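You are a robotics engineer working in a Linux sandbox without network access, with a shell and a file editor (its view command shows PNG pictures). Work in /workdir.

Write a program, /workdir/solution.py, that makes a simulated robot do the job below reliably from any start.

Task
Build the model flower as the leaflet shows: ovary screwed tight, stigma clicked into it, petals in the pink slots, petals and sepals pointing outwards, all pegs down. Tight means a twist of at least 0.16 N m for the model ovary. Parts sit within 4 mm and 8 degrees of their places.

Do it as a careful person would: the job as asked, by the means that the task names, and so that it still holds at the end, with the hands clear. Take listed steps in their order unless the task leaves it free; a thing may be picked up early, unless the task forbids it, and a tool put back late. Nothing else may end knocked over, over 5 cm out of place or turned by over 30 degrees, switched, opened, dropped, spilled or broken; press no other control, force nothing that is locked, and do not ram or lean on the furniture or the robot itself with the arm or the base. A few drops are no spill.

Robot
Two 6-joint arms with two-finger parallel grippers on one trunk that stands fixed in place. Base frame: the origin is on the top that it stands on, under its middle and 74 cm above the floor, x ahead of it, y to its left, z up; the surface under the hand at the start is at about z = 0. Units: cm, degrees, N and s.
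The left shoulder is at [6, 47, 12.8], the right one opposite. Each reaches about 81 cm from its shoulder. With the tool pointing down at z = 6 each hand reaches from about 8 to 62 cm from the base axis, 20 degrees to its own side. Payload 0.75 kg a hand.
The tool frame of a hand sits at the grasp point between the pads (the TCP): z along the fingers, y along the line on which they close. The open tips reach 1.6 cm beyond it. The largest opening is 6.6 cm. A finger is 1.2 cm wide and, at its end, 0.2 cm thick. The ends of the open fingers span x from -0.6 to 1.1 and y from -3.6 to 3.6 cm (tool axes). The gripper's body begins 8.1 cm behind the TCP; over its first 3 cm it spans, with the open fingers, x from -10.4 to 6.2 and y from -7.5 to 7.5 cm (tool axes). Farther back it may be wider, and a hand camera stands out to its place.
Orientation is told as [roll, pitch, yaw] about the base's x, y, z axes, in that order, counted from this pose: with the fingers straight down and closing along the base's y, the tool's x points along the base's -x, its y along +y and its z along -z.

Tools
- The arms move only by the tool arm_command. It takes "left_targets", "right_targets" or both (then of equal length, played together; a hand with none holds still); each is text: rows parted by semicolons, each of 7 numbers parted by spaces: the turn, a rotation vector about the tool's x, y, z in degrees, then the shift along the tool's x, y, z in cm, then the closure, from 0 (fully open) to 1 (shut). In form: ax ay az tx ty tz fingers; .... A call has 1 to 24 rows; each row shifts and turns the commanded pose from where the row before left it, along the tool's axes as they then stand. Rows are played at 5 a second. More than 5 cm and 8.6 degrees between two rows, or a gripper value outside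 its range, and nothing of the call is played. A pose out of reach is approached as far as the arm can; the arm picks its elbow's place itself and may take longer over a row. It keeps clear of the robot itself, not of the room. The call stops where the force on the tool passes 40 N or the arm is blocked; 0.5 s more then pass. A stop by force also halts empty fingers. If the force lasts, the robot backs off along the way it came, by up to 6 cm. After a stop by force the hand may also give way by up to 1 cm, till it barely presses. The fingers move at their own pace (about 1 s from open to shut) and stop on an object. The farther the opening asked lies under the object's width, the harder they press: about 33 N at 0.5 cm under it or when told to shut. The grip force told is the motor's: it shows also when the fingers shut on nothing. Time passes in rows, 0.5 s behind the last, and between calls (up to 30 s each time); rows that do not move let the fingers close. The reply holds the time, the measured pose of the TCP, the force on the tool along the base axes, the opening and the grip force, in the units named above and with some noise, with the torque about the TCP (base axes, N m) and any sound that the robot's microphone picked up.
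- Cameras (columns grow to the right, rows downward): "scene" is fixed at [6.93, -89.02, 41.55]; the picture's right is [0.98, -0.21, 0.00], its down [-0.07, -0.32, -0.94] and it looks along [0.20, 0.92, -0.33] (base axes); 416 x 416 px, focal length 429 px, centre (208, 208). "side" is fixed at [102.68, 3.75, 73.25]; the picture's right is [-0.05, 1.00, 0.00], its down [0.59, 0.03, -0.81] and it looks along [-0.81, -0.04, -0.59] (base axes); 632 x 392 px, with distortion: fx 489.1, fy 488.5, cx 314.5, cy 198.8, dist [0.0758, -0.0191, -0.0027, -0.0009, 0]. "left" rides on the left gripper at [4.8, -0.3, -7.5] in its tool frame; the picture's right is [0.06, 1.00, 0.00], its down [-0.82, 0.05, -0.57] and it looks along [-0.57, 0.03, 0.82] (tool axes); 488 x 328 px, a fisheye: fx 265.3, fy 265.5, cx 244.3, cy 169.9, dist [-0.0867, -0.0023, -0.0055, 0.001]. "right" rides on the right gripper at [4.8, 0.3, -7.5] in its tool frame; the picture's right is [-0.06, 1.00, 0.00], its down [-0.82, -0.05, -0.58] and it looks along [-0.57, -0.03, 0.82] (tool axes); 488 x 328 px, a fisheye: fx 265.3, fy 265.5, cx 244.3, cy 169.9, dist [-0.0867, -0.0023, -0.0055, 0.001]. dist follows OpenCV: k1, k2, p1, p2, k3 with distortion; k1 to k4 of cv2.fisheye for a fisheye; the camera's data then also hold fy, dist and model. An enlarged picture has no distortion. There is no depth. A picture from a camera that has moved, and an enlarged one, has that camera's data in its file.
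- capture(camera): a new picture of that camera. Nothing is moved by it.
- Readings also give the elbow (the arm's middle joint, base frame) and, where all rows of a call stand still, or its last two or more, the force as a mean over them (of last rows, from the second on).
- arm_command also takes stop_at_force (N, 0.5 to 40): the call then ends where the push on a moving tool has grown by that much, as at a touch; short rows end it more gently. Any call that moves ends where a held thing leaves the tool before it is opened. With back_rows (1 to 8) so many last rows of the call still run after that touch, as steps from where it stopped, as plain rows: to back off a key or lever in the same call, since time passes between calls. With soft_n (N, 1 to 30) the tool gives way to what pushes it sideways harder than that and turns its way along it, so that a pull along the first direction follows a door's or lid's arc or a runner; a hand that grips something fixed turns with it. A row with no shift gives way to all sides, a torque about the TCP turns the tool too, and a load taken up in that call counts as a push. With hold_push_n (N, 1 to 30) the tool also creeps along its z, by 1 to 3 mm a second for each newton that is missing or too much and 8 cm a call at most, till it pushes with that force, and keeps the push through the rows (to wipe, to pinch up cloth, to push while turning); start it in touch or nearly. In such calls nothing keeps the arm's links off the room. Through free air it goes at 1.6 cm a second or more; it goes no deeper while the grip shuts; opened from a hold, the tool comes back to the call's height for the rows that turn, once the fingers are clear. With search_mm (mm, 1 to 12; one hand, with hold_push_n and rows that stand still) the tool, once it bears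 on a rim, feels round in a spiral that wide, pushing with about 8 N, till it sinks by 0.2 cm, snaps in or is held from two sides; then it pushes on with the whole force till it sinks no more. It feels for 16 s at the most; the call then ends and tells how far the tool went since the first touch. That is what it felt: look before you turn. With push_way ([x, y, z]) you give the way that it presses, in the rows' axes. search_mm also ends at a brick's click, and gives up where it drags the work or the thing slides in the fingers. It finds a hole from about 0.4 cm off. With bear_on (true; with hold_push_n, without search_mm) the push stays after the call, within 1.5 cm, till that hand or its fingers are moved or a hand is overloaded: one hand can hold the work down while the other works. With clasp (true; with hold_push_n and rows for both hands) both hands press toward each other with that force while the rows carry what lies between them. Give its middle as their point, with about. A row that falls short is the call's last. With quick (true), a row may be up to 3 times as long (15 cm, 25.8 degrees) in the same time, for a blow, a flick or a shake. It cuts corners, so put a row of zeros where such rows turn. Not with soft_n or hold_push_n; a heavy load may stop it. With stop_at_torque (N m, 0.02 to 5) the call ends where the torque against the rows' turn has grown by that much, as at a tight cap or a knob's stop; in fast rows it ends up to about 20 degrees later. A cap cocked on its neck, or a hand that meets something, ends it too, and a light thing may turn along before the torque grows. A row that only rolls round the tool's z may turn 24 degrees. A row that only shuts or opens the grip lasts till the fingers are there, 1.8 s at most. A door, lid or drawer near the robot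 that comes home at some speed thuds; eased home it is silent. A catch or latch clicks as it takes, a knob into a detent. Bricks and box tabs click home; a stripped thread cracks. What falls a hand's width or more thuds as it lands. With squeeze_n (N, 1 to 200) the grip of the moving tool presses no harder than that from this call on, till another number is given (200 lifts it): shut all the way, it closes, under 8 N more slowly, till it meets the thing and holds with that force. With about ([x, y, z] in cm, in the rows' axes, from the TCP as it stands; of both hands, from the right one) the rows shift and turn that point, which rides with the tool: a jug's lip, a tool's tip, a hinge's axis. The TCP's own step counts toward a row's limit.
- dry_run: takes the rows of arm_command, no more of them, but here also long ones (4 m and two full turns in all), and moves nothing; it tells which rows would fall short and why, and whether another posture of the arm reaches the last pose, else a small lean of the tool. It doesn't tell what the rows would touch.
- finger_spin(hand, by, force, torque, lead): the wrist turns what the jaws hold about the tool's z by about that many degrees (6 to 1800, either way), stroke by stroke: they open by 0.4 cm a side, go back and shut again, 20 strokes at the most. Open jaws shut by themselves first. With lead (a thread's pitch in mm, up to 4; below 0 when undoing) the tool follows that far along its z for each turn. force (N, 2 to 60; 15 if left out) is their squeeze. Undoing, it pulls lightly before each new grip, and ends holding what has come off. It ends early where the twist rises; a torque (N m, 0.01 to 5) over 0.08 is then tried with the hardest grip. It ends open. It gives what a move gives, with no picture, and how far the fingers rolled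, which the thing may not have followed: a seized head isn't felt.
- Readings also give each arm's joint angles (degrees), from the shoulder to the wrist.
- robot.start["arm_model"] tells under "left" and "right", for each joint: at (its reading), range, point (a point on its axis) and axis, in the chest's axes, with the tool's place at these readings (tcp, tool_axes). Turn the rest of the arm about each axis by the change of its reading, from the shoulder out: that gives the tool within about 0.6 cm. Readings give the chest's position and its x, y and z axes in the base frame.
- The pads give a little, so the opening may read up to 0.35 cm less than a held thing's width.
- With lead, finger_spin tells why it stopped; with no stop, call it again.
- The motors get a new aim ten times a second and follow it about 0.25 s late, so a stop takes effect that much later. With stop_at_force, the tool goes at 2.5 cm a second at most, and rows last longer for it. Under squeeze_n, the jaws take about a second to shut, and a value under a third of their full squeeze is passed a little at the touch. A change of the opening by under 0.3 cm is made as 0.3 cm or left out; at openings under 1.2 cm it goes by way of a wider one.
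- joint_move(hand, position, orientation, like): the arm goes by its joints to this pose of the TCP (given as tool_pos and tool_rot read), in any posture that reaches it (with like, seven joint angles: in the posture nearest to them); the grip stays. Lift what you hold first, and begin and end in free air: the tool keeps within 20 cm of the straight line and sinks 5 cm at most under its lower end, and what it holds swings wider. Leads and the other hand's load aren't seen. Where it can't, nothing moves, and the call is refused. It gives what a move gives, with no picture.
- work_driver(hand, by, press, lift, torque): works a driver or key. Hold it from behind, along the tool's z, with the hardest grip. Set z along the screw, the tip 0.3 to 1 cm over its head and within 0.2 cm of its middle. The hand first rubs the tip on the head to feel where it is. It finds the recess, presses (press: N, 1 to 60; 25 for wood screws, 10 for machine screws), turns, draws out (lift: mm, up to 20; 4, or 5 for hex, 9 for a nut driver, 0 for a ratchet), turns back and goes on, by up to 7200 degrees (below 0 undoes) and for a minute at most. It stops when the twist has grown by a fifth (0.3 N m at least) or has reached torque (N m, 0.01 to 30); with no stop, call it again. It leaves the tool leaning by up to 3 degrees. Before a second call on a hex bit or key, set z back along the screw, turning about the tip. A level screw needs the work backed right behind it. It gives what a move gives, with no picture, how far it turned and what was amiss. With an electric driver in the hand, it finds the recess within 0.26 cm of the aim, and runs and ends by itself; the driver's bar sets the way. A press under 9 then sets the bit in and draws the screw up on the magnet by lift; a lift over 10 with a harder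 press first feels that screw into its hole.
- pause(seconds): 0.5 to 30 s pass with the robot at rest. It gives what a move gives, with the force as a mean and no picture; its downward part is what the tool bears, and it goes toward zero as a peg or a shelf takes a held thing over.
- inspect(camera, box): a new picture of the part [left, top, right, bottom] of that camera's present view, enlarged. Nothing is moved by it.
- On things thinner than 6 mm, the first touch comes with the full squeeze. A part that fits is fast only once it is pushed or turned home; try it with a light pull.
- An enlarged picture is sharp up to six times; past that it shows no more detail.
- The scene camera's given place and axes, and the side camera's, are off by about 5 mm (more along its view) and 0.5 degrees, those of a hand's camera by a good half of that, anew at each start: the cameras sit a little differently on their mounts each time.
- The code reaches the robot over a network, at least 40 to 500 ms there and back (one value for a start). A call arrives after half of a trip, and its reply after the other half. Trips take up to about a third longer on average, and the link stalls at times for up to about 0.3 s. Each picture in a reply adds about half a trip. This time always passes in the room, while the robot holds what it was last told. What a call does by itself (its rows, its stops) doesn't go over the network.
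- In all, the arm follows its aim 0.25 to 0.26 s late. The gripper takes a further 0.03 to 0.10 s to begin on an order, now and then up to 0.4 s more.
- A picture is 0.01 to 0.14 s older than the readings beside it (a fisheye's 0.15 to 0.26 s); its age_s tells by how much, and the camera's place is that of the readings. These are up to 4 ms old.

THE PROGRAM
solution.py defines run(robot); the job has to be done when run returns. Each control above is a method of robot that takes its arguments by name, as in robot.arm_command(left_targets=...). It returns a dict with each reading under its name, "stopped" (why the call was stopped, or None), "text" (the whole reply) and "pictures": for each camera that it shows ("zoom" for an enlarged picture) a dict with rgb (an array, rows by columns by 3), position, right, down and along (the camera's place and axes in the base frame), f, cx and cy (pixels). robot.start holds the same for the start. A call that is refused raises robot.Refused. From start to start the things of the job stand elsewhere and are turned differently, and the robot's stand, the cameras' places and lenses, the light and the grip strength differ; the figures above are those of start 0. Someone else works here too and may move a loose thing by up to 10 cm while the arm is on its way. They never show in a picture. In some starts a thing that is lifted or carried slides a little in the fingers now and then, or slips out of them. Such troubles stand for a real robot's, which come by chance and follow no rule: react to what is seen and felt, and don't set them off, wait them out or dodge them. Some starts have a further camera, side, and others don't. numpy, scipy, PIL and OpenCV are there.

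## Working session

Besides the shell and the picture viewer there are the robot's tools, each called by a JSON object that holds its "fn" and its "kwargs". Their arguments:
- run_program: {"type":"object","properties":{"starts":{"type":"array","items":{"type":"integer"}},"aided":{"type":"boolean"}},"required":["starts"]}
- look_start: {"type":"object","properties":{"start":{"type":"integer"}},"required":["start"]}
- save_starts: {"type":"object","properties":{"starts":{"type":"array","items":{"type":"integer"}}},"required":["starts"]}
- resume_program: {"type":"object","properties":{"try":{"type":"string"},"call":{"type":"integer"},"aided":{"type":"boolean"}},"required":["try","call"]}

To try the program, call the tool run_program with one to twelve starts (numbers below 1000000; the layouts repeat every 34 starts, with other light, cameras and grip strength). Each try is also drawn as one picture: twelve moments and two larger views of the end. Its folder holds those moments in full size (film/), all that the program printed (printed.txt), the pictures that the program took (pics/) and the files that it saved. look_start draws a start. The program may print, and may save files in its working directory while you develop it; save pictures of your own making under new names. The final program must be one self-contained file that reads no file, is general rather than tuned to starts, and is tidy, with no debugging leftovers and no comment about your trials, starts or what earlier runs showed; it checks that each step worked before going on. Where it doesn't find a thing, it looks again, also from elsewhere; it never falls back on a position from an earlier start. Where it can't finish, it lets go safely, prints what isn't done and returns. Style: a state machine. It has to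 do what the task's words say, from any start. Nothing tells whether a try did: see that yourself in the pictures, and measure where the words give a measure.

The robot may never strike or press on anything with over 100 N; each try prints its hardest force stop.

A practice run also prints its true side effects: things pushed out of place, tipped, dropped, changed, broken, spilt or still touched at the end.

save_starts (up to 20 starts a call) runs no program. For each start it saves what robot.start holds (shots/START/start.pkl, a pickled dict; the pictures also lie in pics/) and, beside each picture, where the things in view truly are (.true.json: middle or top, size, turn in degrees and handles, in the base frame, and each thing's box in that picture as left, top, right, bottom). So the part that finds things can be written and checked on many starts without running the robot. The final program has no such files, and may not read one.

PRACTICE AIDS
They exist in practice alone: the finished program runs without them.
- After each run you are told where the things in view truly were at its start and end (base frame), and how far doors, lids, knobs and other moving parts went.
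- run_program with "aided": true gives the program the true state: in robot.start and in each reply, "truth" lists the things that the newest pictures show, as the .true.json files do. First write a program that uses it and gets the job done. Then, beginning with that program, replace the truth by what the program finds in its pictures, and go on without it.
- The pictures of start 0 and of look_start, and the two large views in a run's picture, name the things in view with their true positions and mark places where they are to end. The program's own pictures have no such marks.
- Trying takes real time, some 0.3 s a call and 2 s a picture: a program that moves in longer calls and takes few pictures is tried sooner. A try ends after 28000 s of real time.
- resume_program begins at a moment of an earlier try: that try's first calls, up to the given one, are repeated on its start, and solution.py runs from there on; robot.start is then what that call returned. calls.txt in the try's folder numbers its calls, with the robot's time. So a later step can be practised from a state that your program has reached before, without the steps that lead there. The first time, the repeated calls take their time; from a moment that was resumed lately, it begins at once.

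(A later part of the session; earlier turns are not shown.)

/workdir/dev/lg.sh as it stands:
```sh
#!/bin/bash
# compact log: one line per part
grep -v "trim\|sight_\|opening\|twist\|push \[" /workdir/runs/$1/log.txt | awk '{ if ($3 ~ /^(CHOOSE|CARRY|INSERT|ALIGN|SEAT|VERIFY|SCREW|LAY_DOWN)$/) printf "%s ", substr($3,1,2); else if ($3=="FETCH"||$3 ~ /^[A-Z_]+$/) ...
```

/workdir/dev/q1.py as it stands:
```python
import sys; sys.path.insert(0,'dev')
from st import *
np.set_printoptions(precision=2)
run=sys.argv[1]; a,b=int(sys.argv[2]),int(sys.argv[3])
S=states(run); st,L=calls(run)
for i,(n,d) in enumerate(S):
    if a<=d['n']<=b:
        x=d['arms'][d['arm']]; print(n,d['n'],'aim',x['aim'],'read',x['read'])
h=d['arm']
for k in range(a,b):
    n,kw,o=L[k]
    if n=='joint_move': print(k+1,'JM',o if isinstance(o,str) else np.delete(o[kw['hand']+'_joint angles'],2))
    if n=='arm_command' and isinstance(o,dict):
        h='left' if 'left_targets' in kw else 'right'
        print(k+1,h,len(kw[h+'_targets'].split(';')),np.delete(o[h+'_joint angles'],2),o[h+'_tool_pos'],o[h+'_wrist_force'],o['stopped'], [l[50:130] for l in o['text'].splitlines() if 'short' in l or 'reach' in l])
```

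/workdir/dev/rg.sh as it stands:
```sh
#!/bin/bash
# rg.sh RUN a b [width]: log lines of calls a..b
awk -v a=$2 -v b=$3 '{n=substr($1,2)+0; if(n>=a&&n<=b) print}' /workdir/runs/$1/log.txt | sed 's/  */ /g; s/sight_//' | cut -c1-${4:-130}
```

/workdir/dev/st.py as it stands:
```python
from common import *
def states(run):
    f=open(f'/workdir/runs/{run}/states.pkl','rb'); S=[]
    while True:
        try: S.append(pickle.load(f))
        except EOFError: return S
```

```bash
cd /workdir; dev/rg.sh 026_start37 80 96 150; python3 dev/q1.py 026_start37 84 93 | cut -c1-260; echo; dev/rg.sh 026_start65 66 100 150
```

```text
[81 130] VERIFY
[82 130] stand pic 31 q 0.96 seen 0.77 n1 [ 0.04 -0.08 0.05 0.09 -0.23 -0.01]
[82 130] fitted ovary True pic 31 q 0.98 seen 1.00 n1 [ 0.05 0.01 0.46 -0.23 0.92 -1.34]
[82 130] CHOOSE
[82 130] SCREW
[84 132] stand pic 32 q 0.98 seen 0.83 n1 [ 0.01 0.03 0. 0.02 -0.06 -0.04]
[84 132] fitted ovary True pic 32 q 0.99 seen 1.00 n1 [ 0.05 0.01 0.45 -0.26 0.73 -1.65]
[86 138] trim 0 True [ 0.04 0.01 0.06 0.07 -0.24 -0.38] -> [ 0.04 0.01 0.06 0.07 -0.24 -0.38]
[88 149] SCREW
[90 151] stand pic 33 q 0.59 seen 0.84 n1 [-0.35 0.01 -0.07 0.48 0.58 -0.13]
[93 154] stand pic 35 q 0.93 seen 1.00 n1 [0.01 0.03 0. 0.07 0.05 0.04]
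[93 154] fitted ovary True pic 35 q 0.94 seen 1.00 n1 [-0.03 0.01 0.32 -0.23 -0.51 2.21]
[95 160] trim 0 True [ 0.01 0.03 -0.02 -0.21 -0.02 -0.07] -> [ 0.01 0.03 -0.02 -0.21 -0.02 -0.07]
screw 88 aim [  58.99   24.25   68.99    1.04   86.03 -169.08] read [  59.02   26.33   70.2     0.81   86.36 -168.35]
85 left 12 [ 58.7  25.6  61.1   1.   95.5 167. ] [30.37, 6.19, 19.05] [4.9, -5.9, 1.6] None []
86 left 7 [ 58.5  26.1  70.    1.4  85.9 167.4] [30.48, 6.09, 13.96] [-1.4, 0.3, 1.3] None []
87 left 1 [ 58.4  26.3  70.4   1.3  85.7 167.5] [30.52, 6.22, 13.62] [-0.4, 0.6, -0.5] None []
88 left 21 [  59.    26.3   70.2    0.8   86.3 -168.3] [30.17, 6.18, 13.69] [-1.0, 2.4, -11.6] None []
89 left 1 [  59.4   26.3   70.3    0.7   86.4 -168.3] [29.91, 6.07, 13.66] [-0.6, 0.7, -1.0] None []
91 left 14 [ 63.7  13.   52.6   1.3 103.6   1.1] [24.94, 7.73, 33.49] [1.1, 0.0, -1.1] None []

[66 121] CHOOSE
[66 121] FETCH ovary [13.4 16. 1.8] [1. 0. 0.] left 0/50 1.87 
[68 123] part pic 27 q 0.96 seen 1.00 n1 [ 0.1 0.15 0.22 -0.06 -1.8 -1.61]
[69 125] trim 0 True [-0.01 -0.16 -0.03 -0.04 -0.12 -0.21] -> [-0.01 -0.16 -0.03 -0.04 -0.12 -0.21]
[70 127] trim 0 True [ 0.13 0.01 0.03 -0.1 -0.14 -0.03] -> [ 0.13 0.01 0.03 -0.1 -0.14 -0.03]
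[72 130] opening 3.47
[72 130] CARRY
[73 130] held pic 28 q 0.93 seen 1.00 n1 [ 0.05 0.02 -0.01 0.19 0.56 0.3 ]
[73 130] INSERT
[75 134] stand pic 29 q 0.86 seen 0.70 n1 [-0.16 0.06 -0.12 -0.71 0.23 0.79]
[75 134] held pic 29 q 0.90 seen 0.98 n1 [-0.03 0.01 0.06 0.11 0.02 -0.13]
[75 134] ALIGN
[77 136] held pic 30 q 0.87 seen 0.99 n1 [-0.01 -0.01 0. -0.03 -0.34 0.05]
[77 136] stand pic 30 q 0.86 seen 0.69 n1 [-0. 0.01 -0.01 0.09 0.08 -0.07]
[80 139] trim 3 True [ 0.02 -0.01 -0.41 0.1 0.13 -0.38] -> [-0.06 -0.02 0.11 -0.12 0.23 -0.25]
[80 139] SEAT
[83 144] ovary seated 0.48
[85 147] VERIFY
[86 147] stand pic 31 q 0.87 seen 0.90 n1 [ 0.02 0.01 0.05 -0.18 -0.25 0.2 ]
[86 147] fitted ovary True pic 31 q 0.94 seen 1.00 n1 [ 0.09 -0.02 0.44 0.57 0.67 -2.03]
[86 147] CHOOSE
[86 147] SCREW
[88 148] stand pic 32 q 0.86 seen 0.91 n1 [-0.01 -0.02 -0. -0.07 -0.08 0.04]
[88 148] fitted ovary True pic 32 q 0.92 seen 1.00 n1 [ 0.08 0.02 0.41 1.09 -0.01 -2.4 ]
[91 156] trim 1 True [ 0.19 0.1 -0.13 0.33 -0.29 0.17] -> [ 0.03 -0.06 -0.15 -0.1 0.12 0.08]
[93 167] SCREW
[95 168] stand pic 33 q 0.92 seen 0.82 n1 [ 0.11 0.05 0.05 0.19 0.22 -0.67]
[95 168] fitted ovary True pic 33 q 0.95 seen 1.00 n1 [-0.01 -0.05 0.33 0.07 0.2 -1.06]
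[98 175] trim 2 True [-0.18 0.03 -0.02 0.37 0.34 -0.07] -> [ 0.03 -0.03 0.07 -0.25 -0.44 -0.01]
[100 185] SCREW
```

```bash
cd /workdir; cat > dev/odd.sh <<'EOF'
#!/bin/bash
# only the unusual lines of the compact log
for r in "$@"; do echo "== $r"; /workdir/dev/lg.sh $r 400 | sed 's/  */ /g' | grep -v "^$" | grep -vE "CA IN AL SE \{ [a-z]+ seated -?0\.[0-3][0-9]?\} VE CH $|CALIB|torque grew|END|SOUND heard: snap|\] PRESS $|TIGHTEN CH" | sed 's/Counter//; s/array//g' | cut -c1-230; done
EOF
chmod +x dev/odd.sh; dev/odd.sh 026_start{36,40,43,65}
```

```text
== 026_start36
[30 41] SURVEY { cpu 19.44} { missing {} boards 2 leaflet True} CH 
[51 74] FETCH ovary [42.5 20.9 4.1] [ 1. 0. -0.] left 0/50 1.88 
[54 92] SURVEY { missing {} boards 2 leaflet True} CH 
[64 103] FETCH ovary [35.7 18.1 4. ] [ 1. 0. -0.] left 0/60 3.65 CH 
[66 109] FETCH ovary [35.7 18.1 3.7] [ 1. 0. -0.1] left 0/90 6.94 RELAY CA LA CH 
[80 129] FETCH ovary [15.5 14. 1.8] [1. 0. 0.] left 0/50 1.93 CA IN AL SE { ovary seated 0.35} VE CH SC SC SC SC 
[160 261] FETCH sepal [ 45. -41.5 1.6] [0.3 0.9 0.2] right -90/50 3.17 CH 
[162 265] FETCH sepal [ 44.7 -41.7 1.5] [0.2 1. 0. ] right -90/60 5.81 CA IN 
[174 280] GIVE_BACK LA CH 
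[179 292] FETCH sepal [ 14.4 -16.5 1.5] [0.2 1. 0. ] right 90/50 4.92 CH 
[181 296] FETCH sepal [ 14.5 -16.5 1.3] [0.2 0.9 0.3] right 90/50 2.46 CA IN AL SE { sepal seated 1.26} AL SE { sepal seated 1.12} AL SE { sepal seated 0.08} VE CH 
[380 540] FETCH stigma [ 10.1 -34.5 0.8] [1. 0. 0.] right 0/50 4.6 CA IN 
[392 559] SOUND heard: thud, thud 
[392 559] STOPPED stopped in row 6 (right hand): the held thing left the tool; the commanded pose is now the measured one { interrupted: stopped in row 6 (right hand): the held thing left the tool; the commanded pose is now the me
[392 559] RECOVER CA 
[393 561] LOST { lost a stigma} 
[394 562] SURVEY { missing {} boards 2 leaflet True} CH 
[406 576] FETCH stigma [ 19.8 -43.5 0.9] [1. 0. 0.1] right 0/75 18.31 RELAY CA LA CH 
[420 598] FETCH stigma [ 8.7 -20.5 1. ] [ 1. 0. -0.] right 0/50 2.3 CA IN 
[428 612] SOUND heard: thud 
[428 612] STOPPED stopped in row 8 (right hand): the held thing left the tool; the commanded pose is now the measured one { interrupted: stopped in row 8 (right hand): the held thing left the tool; the commanded pose is now the me
[428 612] RECOVER CA 
[429 614] LOST { lost a stigma} 
[430 615] SURVEY { missing {} boards 2 leaflet True} CH 
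[575 798] INSPECT { fitted ({'sepal': 5, 'petal': 5, 'stamen': 5, 'ovary': 1, 'stigma': 1}) loose []} CH 
[587 816] FINISH { the flower is built} { fitted ({'sepal': 5, 'petal': 5, 'stamen': 5, 'ovary': 1, 'stigma': 1}) loose []} 
== 026_start40
[30 48] SURVEY { cpu 19.77} { missing {} boards 2 leaflet True} CH 
[51 86] FETCH ovary [35.7 21.2 3.8] [ 1. 0. -0.] left 0/50 1.9 CA IN AL SE { ovary seated 0.43} VE CH SC SC SC SC 
[172 311] FETCH sepal [ 23.9 -16.9 1.6] [ 0.3 -1. -0. ] right -90/90 12.8 RELAY CH 
[174 318] FETCH sepal [ 23.9 -16.8 1.5] [ 0.2 -1. 0. ] right -90/105 17.87 RELAY CA LA CH 
[187 341] FETCH sepal [ 8.2 -11.3 1.5] [ 0.2 -1. -0. ] right 90/105 11.54 RELAY CA LA CH 
[222 397] FETCH sepal [ 36.6 -48.5 1.3] [-0.2 -0. -1. ] right 90/120 13.96 RELAY CA LA CH 
[317 532] FETCH petal [26.4 41.1 1.4] [-0.3 -0.1 0.9] left 0/20 0.35 CA IN AL SE { petal seated 1.49} AL SE { petal seated 0.12} VE CH 
[486 780] FETCH stamen [ 45. -40.2 4.8] [-0. -0. 1.] right 0/10 0.09 CA IN AL SE { stamen seated 1.4} AL SE { stamen seated 0.04} VE CH 
[540 855] INSPECT { fitted ({'sepal': 5, 'petal': 5, 'stamen': 5, 'ovary': 1, 'stigma': 1}) loose []} CH 
[551 874] FINISH { the flower is built} { fitted ({'sepal': 5, 'petal': 5, 'stamen': 5, 'ovary': 1, 'stigma': 1}) loose []} 
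== 026_start43
[30 46] SURVEY { cpu 22.09} { missing {} boards 1 leaflet True} CH 
[51 85] FETCH ovary [44.5 16.8 2.2] [ 1. 0. -0.1] left 0/90 6.94 RELAY CH 
[54 105] FETCH ovary [44.7 17. 1.6] [ 0.9 0. -0.4] left 0/105 7.01 RELAY CA LA CH 
[71 133] FETCH ovary [ 8.6 13.5 2. ] [ 1. -0. 0.] right 0/50 1.86 
[74 140] SURVEY { cpu 5.87} { missing {} boards 2 leaflet True} CH 
[96 174] FETCH ovary [ 8.9 14.9 2. ] [ 1. 0. -0.] left 0/50 1.89 CA IN AL SE { ovary seated 0.48} VE CH SC SC SC SC 
[196 343] FETCH sepal [ 17.2 -30.2 0.9] [-0.3 -0. 0.9] right 0/20 0.22 
[198 348] SURVEY { missing {} boards 2 leaflet True} CH 
[246 418] FETCH sepal [ 11.5 -22.7 1.5] [ 0.2 -1. 0. ] right -90/50 5.64 CA IN AL SE { sepal seated 1.26} AL SE { sepal seated -0.07} VE CH 
[381 604] FETCH petal [22.1 40.3 1.4] [-0.3 -0.1 1. ] left 0/30 5.08 RELAY CA LA CH 
[418 659] FETCH stigma [ 7.3 -28.1 0.8] [1. 0. 0.] right 0/105 7.57 RELAY CA LA CH 
[589 891] INSPECT { fitted ({'sepal': 5, 'petal': 5, 'stamen': 5, 'ovary': 1, 'stigma': 1}) loose []} CH 
[600 908] FINISH { the flower is built} { fitted ({'sepal': 5, 'petal': 5, 'stamen': 5, 'ovary': 1, 'stigma': 1}) loose []} 
== 026_start65
[30 43] SURVEY { cpu 20.71} { missing {} boards 2 leaflet True} CH 
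[51 79] FETCH ovary [34.4 6.6 2. ] [ 1. 0. -0.] left 0/50 3.48 CH 
[54 99] FETCH ovary [34.5 6.6 1.6] [ 1. 0. -0.1] left 0/90 9.39 RELAY CA LA CH 
[66 121] FETCH ovary [13.4 16. 1.8] [1. 0. 0.] left 0/50 1.87 CA IN AL SE { ovary seated 0.48} VE CH SC SC SC SC 
[310 484] FETCH stigma [ 19.2 -38.2 0.8] [1. 0. 0.] right 0/105 18.88 RELAY { interrupted: out of reach} 
[315 494] RECOVER CH 
[317 497] FETCH stigma [ 19.2 -38.3 0.8] [1. 0. 0.] right 0/90 22.01 RELAY 
[323 507] STOPPED stopped in row 5 (right hand): the force on the tool passed its limit at 47 N (the readings are from after the stop); the commanded pose is now the measured one { interrupted: stopped in row 5 (right hand): the f
[323 507] RECOVER CH 
[325 510] FETCH stigma [ 19.2 -38.2 0.9] [1. 0. 0.] right 0/105 22.31 RELAY { interrupted: out of reach} 
[330 519] RECOVER CH 
[332 522] FETCH stigma [ 19.2 -38.3 0.8] [1. 0. 0.] right 0/90 24.45 RELAY CA LA CH 
[345 542] FETCH stigma [ 8.6 -13.9 1. ] [ 1. 0. -0.] right 0/50 3.14 CA IN AL SE { stigma seated 1.21} AL SE { stigma seated 1.16} AL SE { stigma seated 0.13} VE 
[371 579] INSPECT { fitted ({'sepal': 5, 'petal': 5, 'ovary': 1, 'stigma': 1}) loose [('stamen', ([ 41.2, -41.3, 4.8])), ('stamen', ([ 41.6, -21.3, 4.8])), ('stamen', ([ 41.5, -31.4, 4.8])), ('stamen', ([ 41.6, -26.4, 4.8])), ('st
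[392 610] INSPECT { fitted ({'sepal': 5, 'petal': 5, 'ovary': 1, 'stigma': 1}) loose [('stamen', ([ 41.2, -41.3, 4.8])), ('stamen', ([ 41.6, -21.3, 4.8])), ('stamen', ([ 41.5, -31.4, 4.8])), ('stamen', ([ 41.6, -26.4, 4.8])), ('st
[410 638] INSPECT { fitted ({'sepal': 5, 'petal': 5, 'ovary': 1, 'stigma': 1}) loose [('stamen', ([ 41.2, -41.3, 4.8])), ('stamen', ([ 41.6, -21.3, 4.8])), ('stamen', ([ 41.5, -31.4, 4.8])), ('stamen', ([ 41.6, -26.4, 4.8])), ('st
[428 666] INSPECT { fitted ({'sepal': 5, 'petal': 5, 'ovary': 1, 'stigma': 1}) loose [('stamen', ([ 41.2, -41.3, 4.8])), ('stamen', ([ 41.6, -21.3, 4.8])), ('stamen', ([ 41.5, -31.4, 4.8])), ('stamen', ([ 41.6, -26.4, 4.8])), ('st
[447 694] INSPECT { fitted ({'sepal': 5, 'petal': 5, 'ovary': 1, 'stigma': 1}) loose [('stamen', ([ 41.2, -41.3, 4.8])), ('stamen', ([ 41.6, -21.3, 4.8])), ('stamen', ([ 41.5, -31.4, 4.8])), ('stamen', ([ 41.6, -26.4, 4.8])), ('st
[477 739] FETCH stamen [ 41.6 -21.3 4.8] [ 0. -0. 1.] right 0/0 0.08 CA IN AL SE { stamen seated 1.12} AL SE { stamen seated -0.28} VE CH 
[576 866] INSPECT { fitted ({'sepal': 5, 'petal': 5, 'stamen': 5, 'ovary': 1, 'stigma': 1}) loose []} CH 
[587 882] FINISH { not done: stigma not clicked in} { fitted ({'sepal': 5, 'petal': 5, 'stamen': 5, 'ovary': 1, 'stigma': 1}) loose []} 
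```

```bash
cd /workdir && wc -l src/*.py && cat src/h_job.py
```

```text
  149 src/a_geom.py
   93 src/b_shapes.py
   55 src/c_parts.py
  367 src/d_vision.py
  247 src/e_arm.py
  269 src/f_scene.py
  226 src/g_plan.py
  592 src/h_job.py
 1998 total


# ---------------------------------------------------------------- the job

# Views of the flower: how far the hand leans out, swings aside and is spun.
DISC_VIEWS = [(0, 0, 0), (10, 22, -70), (35, -10, -135), (20, -22, -30), (5, -20, 70), (30, 20, 135)]
# Views of one side of the table: the tool's x, y and z, and its heading.
TABLE_VIEWS = [(14, 22, 26, 0), (14, 22, 26, 40), (34, 40, 26, 80), (29, 46, 22, 120), (39, 10, 26, 180)]
# Where a foot is aimed after it has missed its seat so many times, along the hand's x and y.
NUDGES = [(0, 0), (0.1, 0), (-0.12, 0), (0, 0.12), (0, -0.12), (0.22, 0)]
HOVER = 0.6  # how high a foot hangs over its seat while it is aimed
TIGHT = 0.16  # N m


def viewpoint(arm, target, lean, swing, spin, distance=25):
    """Joint angles from which the hand's camera looks at a point, or None."""
    sight = apply(arm.mount, distance * unit([0, -0.3, 1]))
    for more in range(0, 40, 8):
        R = (rot_z(azimuth(target - arm.chain.shoulder)) @ rot([swing * arm.side, 0, 0]) @ rot_y(-lean - more)
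             @ rot_z(spin * arm.side) @ FINGERS_DOWN)
        q = arm.solve(pose(R, target - R @ sight))
        if q is not None:
            return q
    return None


class Job:
    """A state machine: each state is a method that returns the next one, or None at the end."""

    def __init__(self, robot):
        self.robot = robot
        self.arms = [Arm(robot, hand) for hand in HANDS]
        self.scene = Scene(self.arms)
        self.arm, self.parked = self.arms[1], set()
        self.plan, self.held, self.misses = None, None, 0
        self.calibrated = self.tight = self.clicked = self.inspected = False
        self.drags = [0.09]
        self.visits, self.abandoned = collections.Counter(), set()

    def run(self):
        state = self.calibrate
        while state is not None:
            state = self.step(state)

    def step(self, state):
        self.visits[state.__name__] += 1
        try:
            return state()
        except (Stopped, self.robot.Refused) as trouble:
            print("interrupted:", trouble)
            return self.recover if self.visits["recover"] < 30 else self.finish

    # Getting about

    def travel(self, goal, arm=None):
        arm = arm or self.arm
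        if goal is None:
            raise Stopped("out of reach")
        arm.regain_aim()
        load = apply(self.held, self.plan.part.kind.coarse) if self.is_loaded(arm) else np.zeros((0, 3))
        self.parked.discard(arm)
        arm.follow(Room(self.scene).route(arm, goal, load), 7.0 if self.is_loaded(arm) else 9.0)

    def park(self, arm):
        if arm not in self.parked:
            self.travel(arm.chain.inverse(pose(FINGERS_DOWN, [24, arm.side * 44, 27])), arm)
            self.parked.add(arm)

    def arms_in_turn(self):
        return sorted(self.arms, key=lambda arm: arm is not self.arm)

    def use(self, arm):
        """Makes this the working arm; the other one gets out of its way."""
        self.park(self.arms[1 - self.arms.index(arm)])
        self.arm = arm

    def is_loaded(self, arm):
        return self.held is not None and arm is self.plan.pick.arm

    def holding(self):
        return -0.6 < self.arm.opening - self.plan.pick.grasp.width < 0.35

    def let_go(self, width, back=STANDOFF):
        """Opens the fingers round something of this width and draws the hand back."""
        arm = self.arm
        arm.grip(max(arm.opening, width) + 2 * RELEASE)
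        self.held = None
        path = [arm.chain.inverse(arm.tool @ shift([0, 0, -1.5])), within_reach(arm, arm.tool @ back)]
        arm.follow([q for q in path if q is not None] or [arm.joints], 3.0)

    # Looking

    def held_shape(self):
        """The held part's shape; a soft part is as much thinner as the fingers' opening tells."""
        shape, share = self.plan.part.kind.shape, (self.arm.opening + 0.08) / self.plan.pick.grasp.width
        return shape.squashed(self.held[1, :3], share) if 0.5 < share < 0.93 else shape

    def with_load(self, view):
        view.blockers = fingers_at(self.arm.tool, self.arm.opening)
        if self.is_loaded(self.arm):
            view.blockers.append((self.held_shape(), self.arm.tool @ self.held))
        return view

    def search_stand(self, view):
        """Fit of the disc wherever a view shows it, or None."""
        scene = self.scene
        yaws = range(0, 72, 6) if scene.stand is None else azimuth(scene.stand[:3, 0]) + np.arange(-36, 36, 6)
        looks = Looks([MARKS, DISC], ["green", "yellow", "pink"], [EZ], yaws, 0.5, True, scene.flower())
        space = grid(np.arange(10, 54, 1.0), np.arange(-22, 23, 1.0), [DISC_LEVEL])
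        return next(Search(looks, [view], []).finds(space, looks.usual, 4), None)

    def find_stand(self):
        """Looks for the stand from several places above the table, with an empty hand."""
        self.use(next(arm for arm in self.arms_in_turn() if not self.is_loaded(arm)))
        for x, y, spin in ((30, 0, 0), (30, -10, 60), (30, 10, -60), (38, 0, -120), (22, 0, 0)):
            q = viewpoint(self.arm, np.array([x, y, self.scene.top()]), 5, 0, spin, 28)
            if q is not None:
                self.travel(q)
                fit = self.search_stand(self.arm.look())
                if fit:
                    self.scene.stand = fit.pose
                    return True
        return False

    def sight_stand(self, view, reach):
        """Corrects the stand's pose by a view of it; tells whether it was there."""
        scene = self.scene
        fit = Fit([MARKS, DISC], scene.stand, [view], reach, (reach, reach, 0.2, 0.5, 0.5, 3 * reach),
                  riders=scene.flower())
        if fit.quality > 0.6:
            scene.stand = fit.pose
        return fit.quality > 0.6

    def view_flower(self, pad=2.5):
        points = apply(self.scene.stand, DISC.vertices)
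        if self.is_loaded(self.arm):
            points = np.vstack([points, apply(self.arm.tool @ self.held, self.plan.part.kind.coarse)])
        return self.with_load(self.arm.zoom(points, pad))

    def watch_flower(self):
        """A view of the flower: from here, or else from where the stand is found."""
        for _ in range(3):
            view = self.view_flower()
            if self.sight_stand(view, 0.7):
                return view
            self.find_stand()
        raise Stopped("the stand is not to be seen")

    def sight_part(self, part):
        """The pose of a loose part from a close view, or None if it is not about where it was."""
        kind, others = part.kind, self.scene.things(part)
        view = self.arm.zoom(apply(part.pose, kind.coarse), 1.5)
        fit = Fit([kind.shape], part.pose, [view], 0.7, (0.4, 0.4, 0.4, 6, 6, 6), others)
        if fit.quality < 0.8:
            other = self.scene.search(kind, [view], part).fit_at(apply(part.pose, kind.looks.anchor), kind.looks.usual)
            fit = other if other.merit > fit.merit + 0.1 else fit
        return fit.pose if fit.quality > 0.55 else None

    def sight_held(self, view, reach):
        """Corrects the held part's pose in the hand by a view of it. Where the fit is poor, it may have slid."""
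        tool, shape, held, best = self.arm.tool, self.held_shape(), self.held, None
        flower = [(fitted, self.scene.stand @ T) for fitted, T in self.scene.flower()]
        view.blockers = fingers_at(tool, self.arm.opening)
        for x, z, angle in itertools.product((0, 0.6, -0.6), (0, 0.6), (0, 14, -14, 32, -32)):
            guess = shift(PAD) @ twist([x, 0, z, 0, angle, 0]) @ shift(-PAD) @ held
            fit = Fit([shape], tool @ guess, [view], reach, np.array([0.5, 0.15, 0.5, 3, 10, 3]) * reach, flower,
                      pivot=inv(guess) @ shift(PAD))
            if best is None or fit.quality > best.quality + 0.12:
                best = fit
            if best.quality > 0.75:
                break
            reach = 0.5
        if best.quality > 0.5:
            self.held = inv(tool) @ best.pose
        self.with_load(view)

    def sight_fitted(self, part, views):
        """Whether the views show a fitted part in its seat; None if they hardly show that place."""
        place = self.scene.stand @ part.pose
        fit = Fit([part.kind.shape], place, views, 0.5, (0.3, 0.3, 0.5, 6, 6, 6), self.scene.things(part), play=0.03)
        return None if fit.seen < 0.15 else fit.quality > 0.55 and part.kind.sits(fit.pose, place)

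    def take_stock(self, views, side):
        """Brings the scene up to date with the views of one side of the table."""
        scene = self.scene
        if scene.leaflet is None:
            scene.leaflet = find_leaflet(views)
        space = grid(np.arange(10, 52, 1.0), side * np.arange(12, 52, 1.0), [BOARD_LEVEL])
        others = [(shape, T) for shape, T in scene.things() if shape is not BOARD]
        for fit in itertools.islice(Search(BOARD_LOOKS, views, others).finds(space, BOARD_LOOKS.usual), 1):
            scene.boards = [board for board in scene.boards if side * board[1, 3] < 0]
            scene.boards.append(pose(rot_z(azimuth(fit.pose[:3, 0])), [*fit.pose[:2, 3], BOARD_LEVEL]))
        for part in [part for part in scene.loose if side * part.centre[1] > 0]:
            fit = Fit([part.kind.shape], part.pose, views, 0.5, others=scene.things(part), play=0.25)
            if fit.seen > 0.25 and fit.quality < 0.45:
                scene.loose.remove(part)
        for kind in KINDS.values():
            levels = [0.8, 1.8, 2.8, 3.8] + ([kind.looks.anchor[2] + BOARD_LEVEL] if kind.is_round else [])
            self.search_for(kind, views, grid(np.arange(-8, 56, 0.6), side * np.arange(-9, 64, 0.6), levels))

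    def search_for(self, kind, views, space):
        scene = self.scene
        if scene.missing(kind):
            finds = scene.search(kind, views).finds(space, kind.looks.usual)
            for fit in itertools.islice(finds, scene.missing(kind)):
                scene.adopt(kind, fit.pose)

    # States: getting to know the scene

    def calibrate(self):
        """Finds the stand and learns from views of it where the hands and their cameras truly are."""
        scene, sightings, misfit = self.scene, [], 0
        scene.stand = None
        for arm in self.arms:
            arm.offsets, arm.mount = np.zeros(6), MOUNTS[arm.hand]
        for arm in self.arms[::-1]:
            self.use(arm)
            if scene.stand is None and not self.find_stand():
                break
            for way in DISC_VIEWS:
                q = viewpoint(arm, scene.stand[:3, 3], *way)
                if q is not None:
                    self.travel(q)
                    view = self.view_flower()
                    fit = self.search_stand(view)
                    if fit:
                        fit = Fit([MARKS, DISC], fit.pose, [view], 0.1, (3, 3, 3, 30, 30, 30))
                        sightings.append((arm, arm.read, inv(view.place) @ fit.pose))
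                        scene.stand, misfit = calibrate(self.arms, sightings)
            if sum(sighting[0] is arm for sighting in sightings) < 4 or misfit > 2.5:
                break
        else:
            self.calibrated = True
            return self.survey
        return self.calibrate if self.visits["calibrate"] < 5 else self.finish

    def survey(self):
        """Looks over the table for the boards, the leaflet and the parts whose places aren't known."""
        scene, rounds = self.scene, self.visits["survey"] - 1
        wanted = [kind for kind in KINDS.values() if kind not in self.abandoned]
        for arm in self.arms_in_turn():
            if any(scene.missing(kind) for kind in wanted):
                self.use(arm)
                views = []
                for x, y, z, yaw in TABLE_VIEWS:
                    yaw += (0, 25, -20, 45, 12, -35)[rounds % 6]
                    q = within_reach(arm, pose(rot_z(-arm.side * yaw) @ rot_y(15) @ FINGERS_DOWN, [x, arm.side * y, z]))
                    if q is not None:
                        self.travel(q)
                        if arm.opening < 6:
                            arm.grip(6.6)
                        views.append(arm.look())
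                self.take_stock(views, arm.side)
        return self.inspect if rounds and any(scene.missing(kind) for kind in wanted) else self.choose

    def inspect(self):
        """Looks at the flower from several sides. Parts that don't sit right count as loose again."""
        scene, views = self.scene, []
        self.use(min(self.arms, key=lambda arm: np.linalg.norm(scene.stand[:3, 3] - arm.chain.shoulder)))
        for way in DISC_VIEWS[:3] + DISC_VIEWS[4:]:
            q = viewpoint(self.arm, scene.stand[:3, 3] + 2 * EZ, *way, 28)
            if q is not None:
                self.travel(q)
                if self.arm.opening < 6:
                    self.arm.grip(6.6)
                views.append((self.watch_flower(), scene.stand))
        for view, stand in views:
            view.place = scene.stand @ inv(stand) @ view.place
        views = [view for view, _ in views]
        scene.fitted = [part for part in scene.fitted if self.sight_fitted(part, views) is not False]
        around = np.arange(-14, 14.1, 0.6)
        for kind in KINDS.values():
            self.search_for(kind, views, scene.stand[:3, 3] + grid(around, around, np.arange(0.6, 9, 1.1)))
        self.inspected = True
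        return self.choose

    def choose(self):
        """Plans the next move of the first step of the leaflet that isn't done."""
        scene = self.scene
        for kind in KINDS.values():
            if kind in self.abandoned:
                continue
            if scene.free_seats(kind):
                self.plan = Planner(scene, kind).choose() if any(part.kind is kind for part in scene.loose) else None
                if self.plan is not None and self.plan.part.moves < 8:
                    return self.fetch
                self.visits[kind] += 1
                if self.visits[kind] < 5:
                    scene.loose = [part for part in scene.loose if part.kind is not kind]
                    return self.survey
                self.abandoned |= {kind, KINDS["stigma"]} if kind.name == "ovary" else {kind}
            elif kind.name == "ovary" and not self.tight and self.visits["screw"] < 40:
                return self.screw
            elif kind.name == "stigma" and not self.clicked and self.visits["press"] < 4:
                return self.press
        return self.finish if self.inspected or self.visits["inspect"] > 12 else self.inspect

    # States: moving a part

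    def fetch(self):
        """Looks at the chosen part from close by, and takes it."""
        scene, part, pick = self.scene, self.plan.part, self.plan.pick
        arm, grasp, kind = pick.arm, pick.grasp, part.kind
        part.moves += 1
        self.use(arm)
        arm.set_opening(grasp.wide)
        self.travel(arm.solve(pick.tool @ STANDOFF))
        seen = self.sight_part(part)
        if seen is None:
            scene.loose.remove(part)
            self.visits["vanished"] += 1
            return self.survey if self.visits["vanished"] < 12 else self.choose
        part.pose = scene.settled(kind, seen)
        moves = moves_at(kind, part.pose, [Move(0, arm, grasp)], True)
        moves = [move for move in moves if (np.array(gap(move.tool, pick.tool)) < (1.5, 14)).all()]
        move = plan_reach(Room(scene, part), sorted(moves, key=lambda move: gap(move.tool, pick.tool)[1])[:1])
        if move.cost > pick.cost + 5:
            return self.choose
        tool = pick.tool = shift(seen[:3, 3] - part.pose[:3, 3]) @ move.tool
        part.failures.append(pick)  # until the part is in hand
        arm.set_opening(grasp.width + 2 * SLACK)
        arm.line(tool @ shift([0, 0, -2.0]))
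        arm.trim(tool @ shift([0, 0, -2.0]), PAD, (0.25, 0.5, 2.5), 2)
        arm.line(tool, 1.5)
        arm.trim(tool, PAD, (0.16, 0.16, 2.0), 3)
        error = untwist(shift(-PAD) @ inv(arm.tool) @ tool @ shift(PAD)) * [1, 0, 1, 0, 1, 0]
        arm.grip(0, squeeze_n=kind.squeeze)
        if not self.holding():
            self.let_go(grasp.width)
            return self.choose
        part.failures.pop()
        self.held = shift(PAD) @ twist(error) @ shift(-PAD) @ inv(grasp.tool)
        self.misses, self.inspected = 0, False
        scene.loose.remove(part)
        arm.line(shift(3 * EZ) @ arm.tool, 1.5)
        return self.carry

    def carry(self):
        """Makes sure of the held part and decides where it goes."""
        arm, plan, kind = self.arm, self.plan, self.plan.part.kind
        if not self.holding():
            return self.lost
        self.sight_held(arm.zoom(apply(arm.tool @ self.held, kind.coarse), 1.0), 0.5)
        return self.lay_down if plan.seat is None else self.insert

    def lost(self):
        """The part has left the hand, or hangs in it by the wrong end and is set free where it came from."""
        print("lost a", self.plan.part.kind.name)
        self.arm.grip(0)
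        if self.arm.opening > 0.15:
            self.travel(within_reach(self.arm, shift(2.5 * EZ) @ self.plan.pick.tool))
            self.let_go(self.plan.pick.grasp.width)
        self.held = None
        return self.survey

    def lay_down(self):
        """Lays the held part on the table: at the planned spot, else at another, else where it came from."""
        scene, arm, part = self.scene, self.arm, self.plan.part
        room, kind, width = Room(scene), part.kind, self.plan.pick.grasp.width
        hold = Move(0, arm, Grasp(inv(self.held), width))
        move = Move() if self.plan.spot is None else plan_reach(room, moves_at(kind, self.plan.spot, [hold]))
        if move.cost >= NEVER:
            planner = Planner(scene, kind)
            spot = planner.relay(part, [hold], planner.prospects()).spot
            move = move if spot is None else plan_reach(room, moves_at(kind, spot, [hold]))
        tool = move.tool if move.cost < NEVER else shift(1.5 * EZ) @ self.plan.pick.tool
        self.travel(within_reach(arm, shift(3 * EZ) @ tool))
        if not self.holding():
            return self.lost
        arm.line(shift(0.3 * EZ) @ tool, 1.5)
        arm.trim(shift(-0.1 * EZ) @ tool, apply(self.held, kind.shape.centre), (0.6, 0.15, 3.0), 2)
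        part.pose = scene.settled(kind, arm.tool @ self.held)
        self.let_go(width)
        scene.loose.append(part)
        return self.choose

    def seat_move(self):
        """The move that fits the held part: into the planned seat if that is about as good as any, else the best."""
        room, kind = Room(self.scene), self.plan.part.kind
        grasp = Grasp(inv(self.held), self.plan.pick.grasp.width)
        options = [(plan_seat(room, kind, seat, self.arm, grasp), seat) for seat in self.scene.free_seats(kind)]
        move, self.plan.seat = min(options, key=lambda option: option[0].cost - 8 * (option[1] is self.plan.seat))
        return move

    def insert(self):
        """Takes the held part over the flower, and checks where that stands and how the part is held."""
        scene, arm, kind = self.scene, self.plan.pick.arm, self.plan.part.kind
        for _ in range(5):
            self.use(arm)
            move = self.seat_move()
            if move.cost >= NEVER:
                break
            stand, held, lowest = scene.stand, self.held, apply(move.tool @ self.held, kind.coarse)[:, 2].min()
            self.travel(within_reach(arm, shift((scene.top() + 1.8 - lowest) * EZ) @ move.tool))
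            if not self.holding():
                return self.lost
            view = self.view_flower()
            if self.sight_stand(view, 0.7):
                self.sight_held(view, 0.25)
                if gap(stand, scene.stand)[0] < 1.5 and (kind.apart(held, self.held) < (0.5, 5)).all():
                    self.plan.place = scene.stand @ inv(stand) @ move.tool @ held
                    return self.align
            elif not self.find_stand() or gap(stand, scene.stand)[0] < 0.5:
                break
        self.use(arm)
        return self.give_back

    def give_back(self):
        """The part can't be fitted as it is held, so it is laid down to be taken anew."""
        self.plan.part.failures.append(self.plan.pick)
        self.plan.seat = self.plan.spot = None
        return self.lay_down

    def entry(self):
        """The tool's pose with the held part's foot just above its seat.

        From there the shoulder alone takes the part straight down, without jerks from other joints.
        """
        arm, kind = self.arm, self.plan.part.kind
        place = self.scene.stand @ self.plan.seat
        if kind.is_round:
            place = frame(place[:3, 2], self.plan.place[:3, 0], place[:3, 3])
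        tool, (ahead, aside) = place @ inv(self.held), NUDGES[self.misses]
        nudge = ahead * np.cross(EZ, tool[:3, 1]) + aside * tool[:3, 1]
        middle = arm.chain.inverse(shift(0.7 * kind.depth * EZ + nudge) @ tool)
        if middle is None:
            raise Stopped("out of reach")
        per_cm = math.degrees(1 / np.linalg.norm((place[:3, 3] - arm.chain.shoulder)[:2])) * np.eye(6)[1]
        return arm.chain.forward(middle - per_cm * (0.3 * kind.depth + HOVER))

    def align(self):
        """Brings the part's foot right over its seat by what the hand's camera sees."""
        scene, arm, kind, before = self.scene, self.arm, self.plan.part.kind, self.held
        if gap(arm.tool, self.entry())[0] > 1:
            arm.line(shift(0.4 * EZ) @ self.entry())
        for _ in range(4):
            if not self.holding():
                return self.lost
            view = self.with_load(arm.zoom(np.vstack([apply(scene.stand, MARKS.vertices),
                                                      apply(arm.tool @ self.held, kind.coarse)]), 1.2))
            self.sight_held(view, 0.25)
            if not self.sight_stand(view, 0.3) and self.misses % 3 == 1 or kind.apart(before, self.held)[1] > 8:
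                self.misses += 1
                arm.line(shift(3 * EZ) @ arm.tool)
                return self.give_back if self.misses == len(NUDGES) else self.insert
            goal, foot = self.entry(), apply(self.held, kind.foot)
            away = np.linalg.norm(arm.miss(arm.joints, goal, foot)[:2])
            if arm.trim(goal, foot, (0.08, 0.3, 1.8)) and away < 0.5:
                break
        return self.seat

    def seat(self):
        """Lowers the part into its seat and checks by the arm's readings that it went all the way."""
        scene, arm, part, kind = self.scene, self.arm, self.plan.part, self.plan.part.kind

        def height():
            return apply(inv(scene.stand) @ arm.tool @ self.held, kind.foot)[2] - apply(self.plan.seat, kind.foot)[2]

        arm.heard = ""
        arm.lower(height() + 0.45)
        if 0.45 < height() < kind.depth - 0.3:
            arm.push(4)
            arm.relax()
        print(kind.name, "seated", round(height(), 2))
        if height() > 0.7:
            self.misses += 1
            arm.lower(height() - kind.depth - HOVER - 0.2)
            return self.align if self.misses < len(NUDGES) else self.give_back
        part.pose = self.plan.seat
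        scene.fitted.append(part)
        self.tight &= kind.name != "ovary"
        self.clicked &= kind.name != "stigma"
        self.let_go(self.plan.pick.grasp.width)
        return self.verify

    def verify(self):
        """Looks whether the part that was just let go sits right; in doubt, the whole flower is looked over."""
        return self.choose if self.sight_fitted(self.plan.part, [self.watch_flower()]) else self.inspect

    # States: making the ovary and the stigma fast

    def regrip(self, part, height, opening, squeeze, share=0.0):
        """Takes a new grip, from above, on a part in the middle of the flower.

        The grip is taken at a share of the way round the part; gives the rest of that way, or None without a grip.
        """
        self.arm.grip(max(opening, self.arm.opening))
        if self.sight_fitted(part, [self.watch_flower()]) is False:
            return None
        arm, path = plan_stroke(self.arms_in_turn(), self.scene.stand[:3, 3] + height * EZ)
        path = path[int(share * len(path)):]
        tool = arm.chain.forward(path[0])
        self.use(arm)
        arm.set_opening(opening)
        if gap(arm.tool, tool)[0] > 1.5:
            self.travel(within_reach(arm, shift(5 * EZ) @ tool))
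            arm.line(tool, 2.0)
        else:
            self.travel(path[0])
        arm.trim(tool, PAD[2] * EZ, (0.1, 0.25, 1.5), 4)
        arm.grip(0, squeeze_n=squeeze)
        return path[1:] if arm.opening > 0.5 else None

    def screw(self):
        """Turns the ovary by one stroke, in a grip so light that it slips before the stand would turn."""
        path = self.regrip(self.scene.fitted_one("ovary"), 1.55, 5.8, 12)
        if path is None or self.visits["screw"] >= 40:
            self.let_go(3.6)
            return self.inspect
        try:
            self.arm.follow(path, 9.0 if len(path) > 100 else 5.0, False, 0, stop_at_torque=0.1)
        except Stopped:
            return self.tighten
        if self.arm.torque > np.median(self.drags) + 0.12:
            return self.tighten
        self.drags.append(self.arm.torque)
        return self.screw

    def tighten(self):
        """Turns the ovary in small steps and a firm grip until the twist, friction aside, is well over the one asked."""
        twists = []
        for q in (self.regrip(self.scene.fitted_one("ovary"), 1.55, 5.8, 22) or [])[:12]:
            self.arm.follow([q], 3.0, False, 0)
            twists.append(self.arm.torque - np.median(self.drags))
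            print("twist", round(twists[-1], 2), np.round(self.drags, 2))
            if twists[-1] > 2 * TIGHT or sum(twist > 1.25 * TIGHT for twist in twists) == 4:
                self.tight = True
                self.let_go(3.6)
                return self.choose
        return self.screw

    def press(self):
        """Pushes the stigma down, with the fingertips over its collar, until it clicks or bears a light pull."""
        stigma = self.scene.fitted_one("stigma")
        self.clicked = "snap" in self.arm.heard or "click" in self.arm.heard
        if self.clicked:
            return self.choose
        if self.regrip(stigma, 6.2, 3.2, 200, 0.5) is None:
            self.let_go(1.8)
            return self.inspect
        arm = self.arm
        for _ in range(16):
            arm.push(2)
            self.clicked = "snap" in arm.heard or "click" in arm.heard
            print("push", arm.reply[arm.hand + "_wrist_force"], (arm.tool[:3, 3] - self.scene.stand[:3, 3]).round(2), arm.opening)
            if self.clicked or arm.reply[arm.hand + "_wrist_force"][2] > 36:
                break
        arm.relax()
        if not self.clicked:
            level = arm.tool[2, 3]
            arm.lower(-0.7)
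            self.clicked = arm.tool[2, 3] < level + 0.3
            arm.lower(0.7)
        self.let_go(2.0, shift([0, 0, -6.5]))
        return self.choose

    # States: trouble and the end

    def recover(self):
        """Gets the hand free after an interrupted move."""
        arm = min(self.arms_in_turn(), key=lambda arm: arm.sure)
        start = arm.tool
        if not self.is_loaded(arm):
            arm.grip(arm.opening + 1.2)
            start = start @ shift([0, 0, -1.5])
        path = [arm.chain.inverse(start), within_reach(arm, shift(4 * EZ) @ start)]
        arm.follow([q for q in path if q is not None] or [arm.joints], 2.0, free=False)
        if not self.calibrated:
            return self.calibrate
        if self.held is None:
            return self.choose
        self.use(self.plan.pick.arm)
        self.misses += 1
        return self.carry if self.misses < len(NUDGES) else self.give_back

    def finish(self):
        """Lets go of whatever is still held, moves the hands clear and tells what isn't done."""
        chores = [self.lay_down] if self.held is not None else []
        for chore in chores + [lambda arm=arm: self.park(arm) for arm in self.arms_in_turn()]:
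            try:
                chore()
            except (Stopped, self.robot.Refused) as trouble:
                print("interrupted:", trouble)
        undone = [f"{len(self.scene.free_seats(kind))} {kind.name} not fitted"
                  for kind in KINDS.values() if self.scene.free_seats(kind)]
        undone += ["ovary not tight"] * (not self.tight) + ["stigma not clicked in"] * (not self.clicked)
        print("not done: " + ", ".join(undone) if undone else "the flower is built")
        return None


def run(robot):
    Job(robot).run()
```

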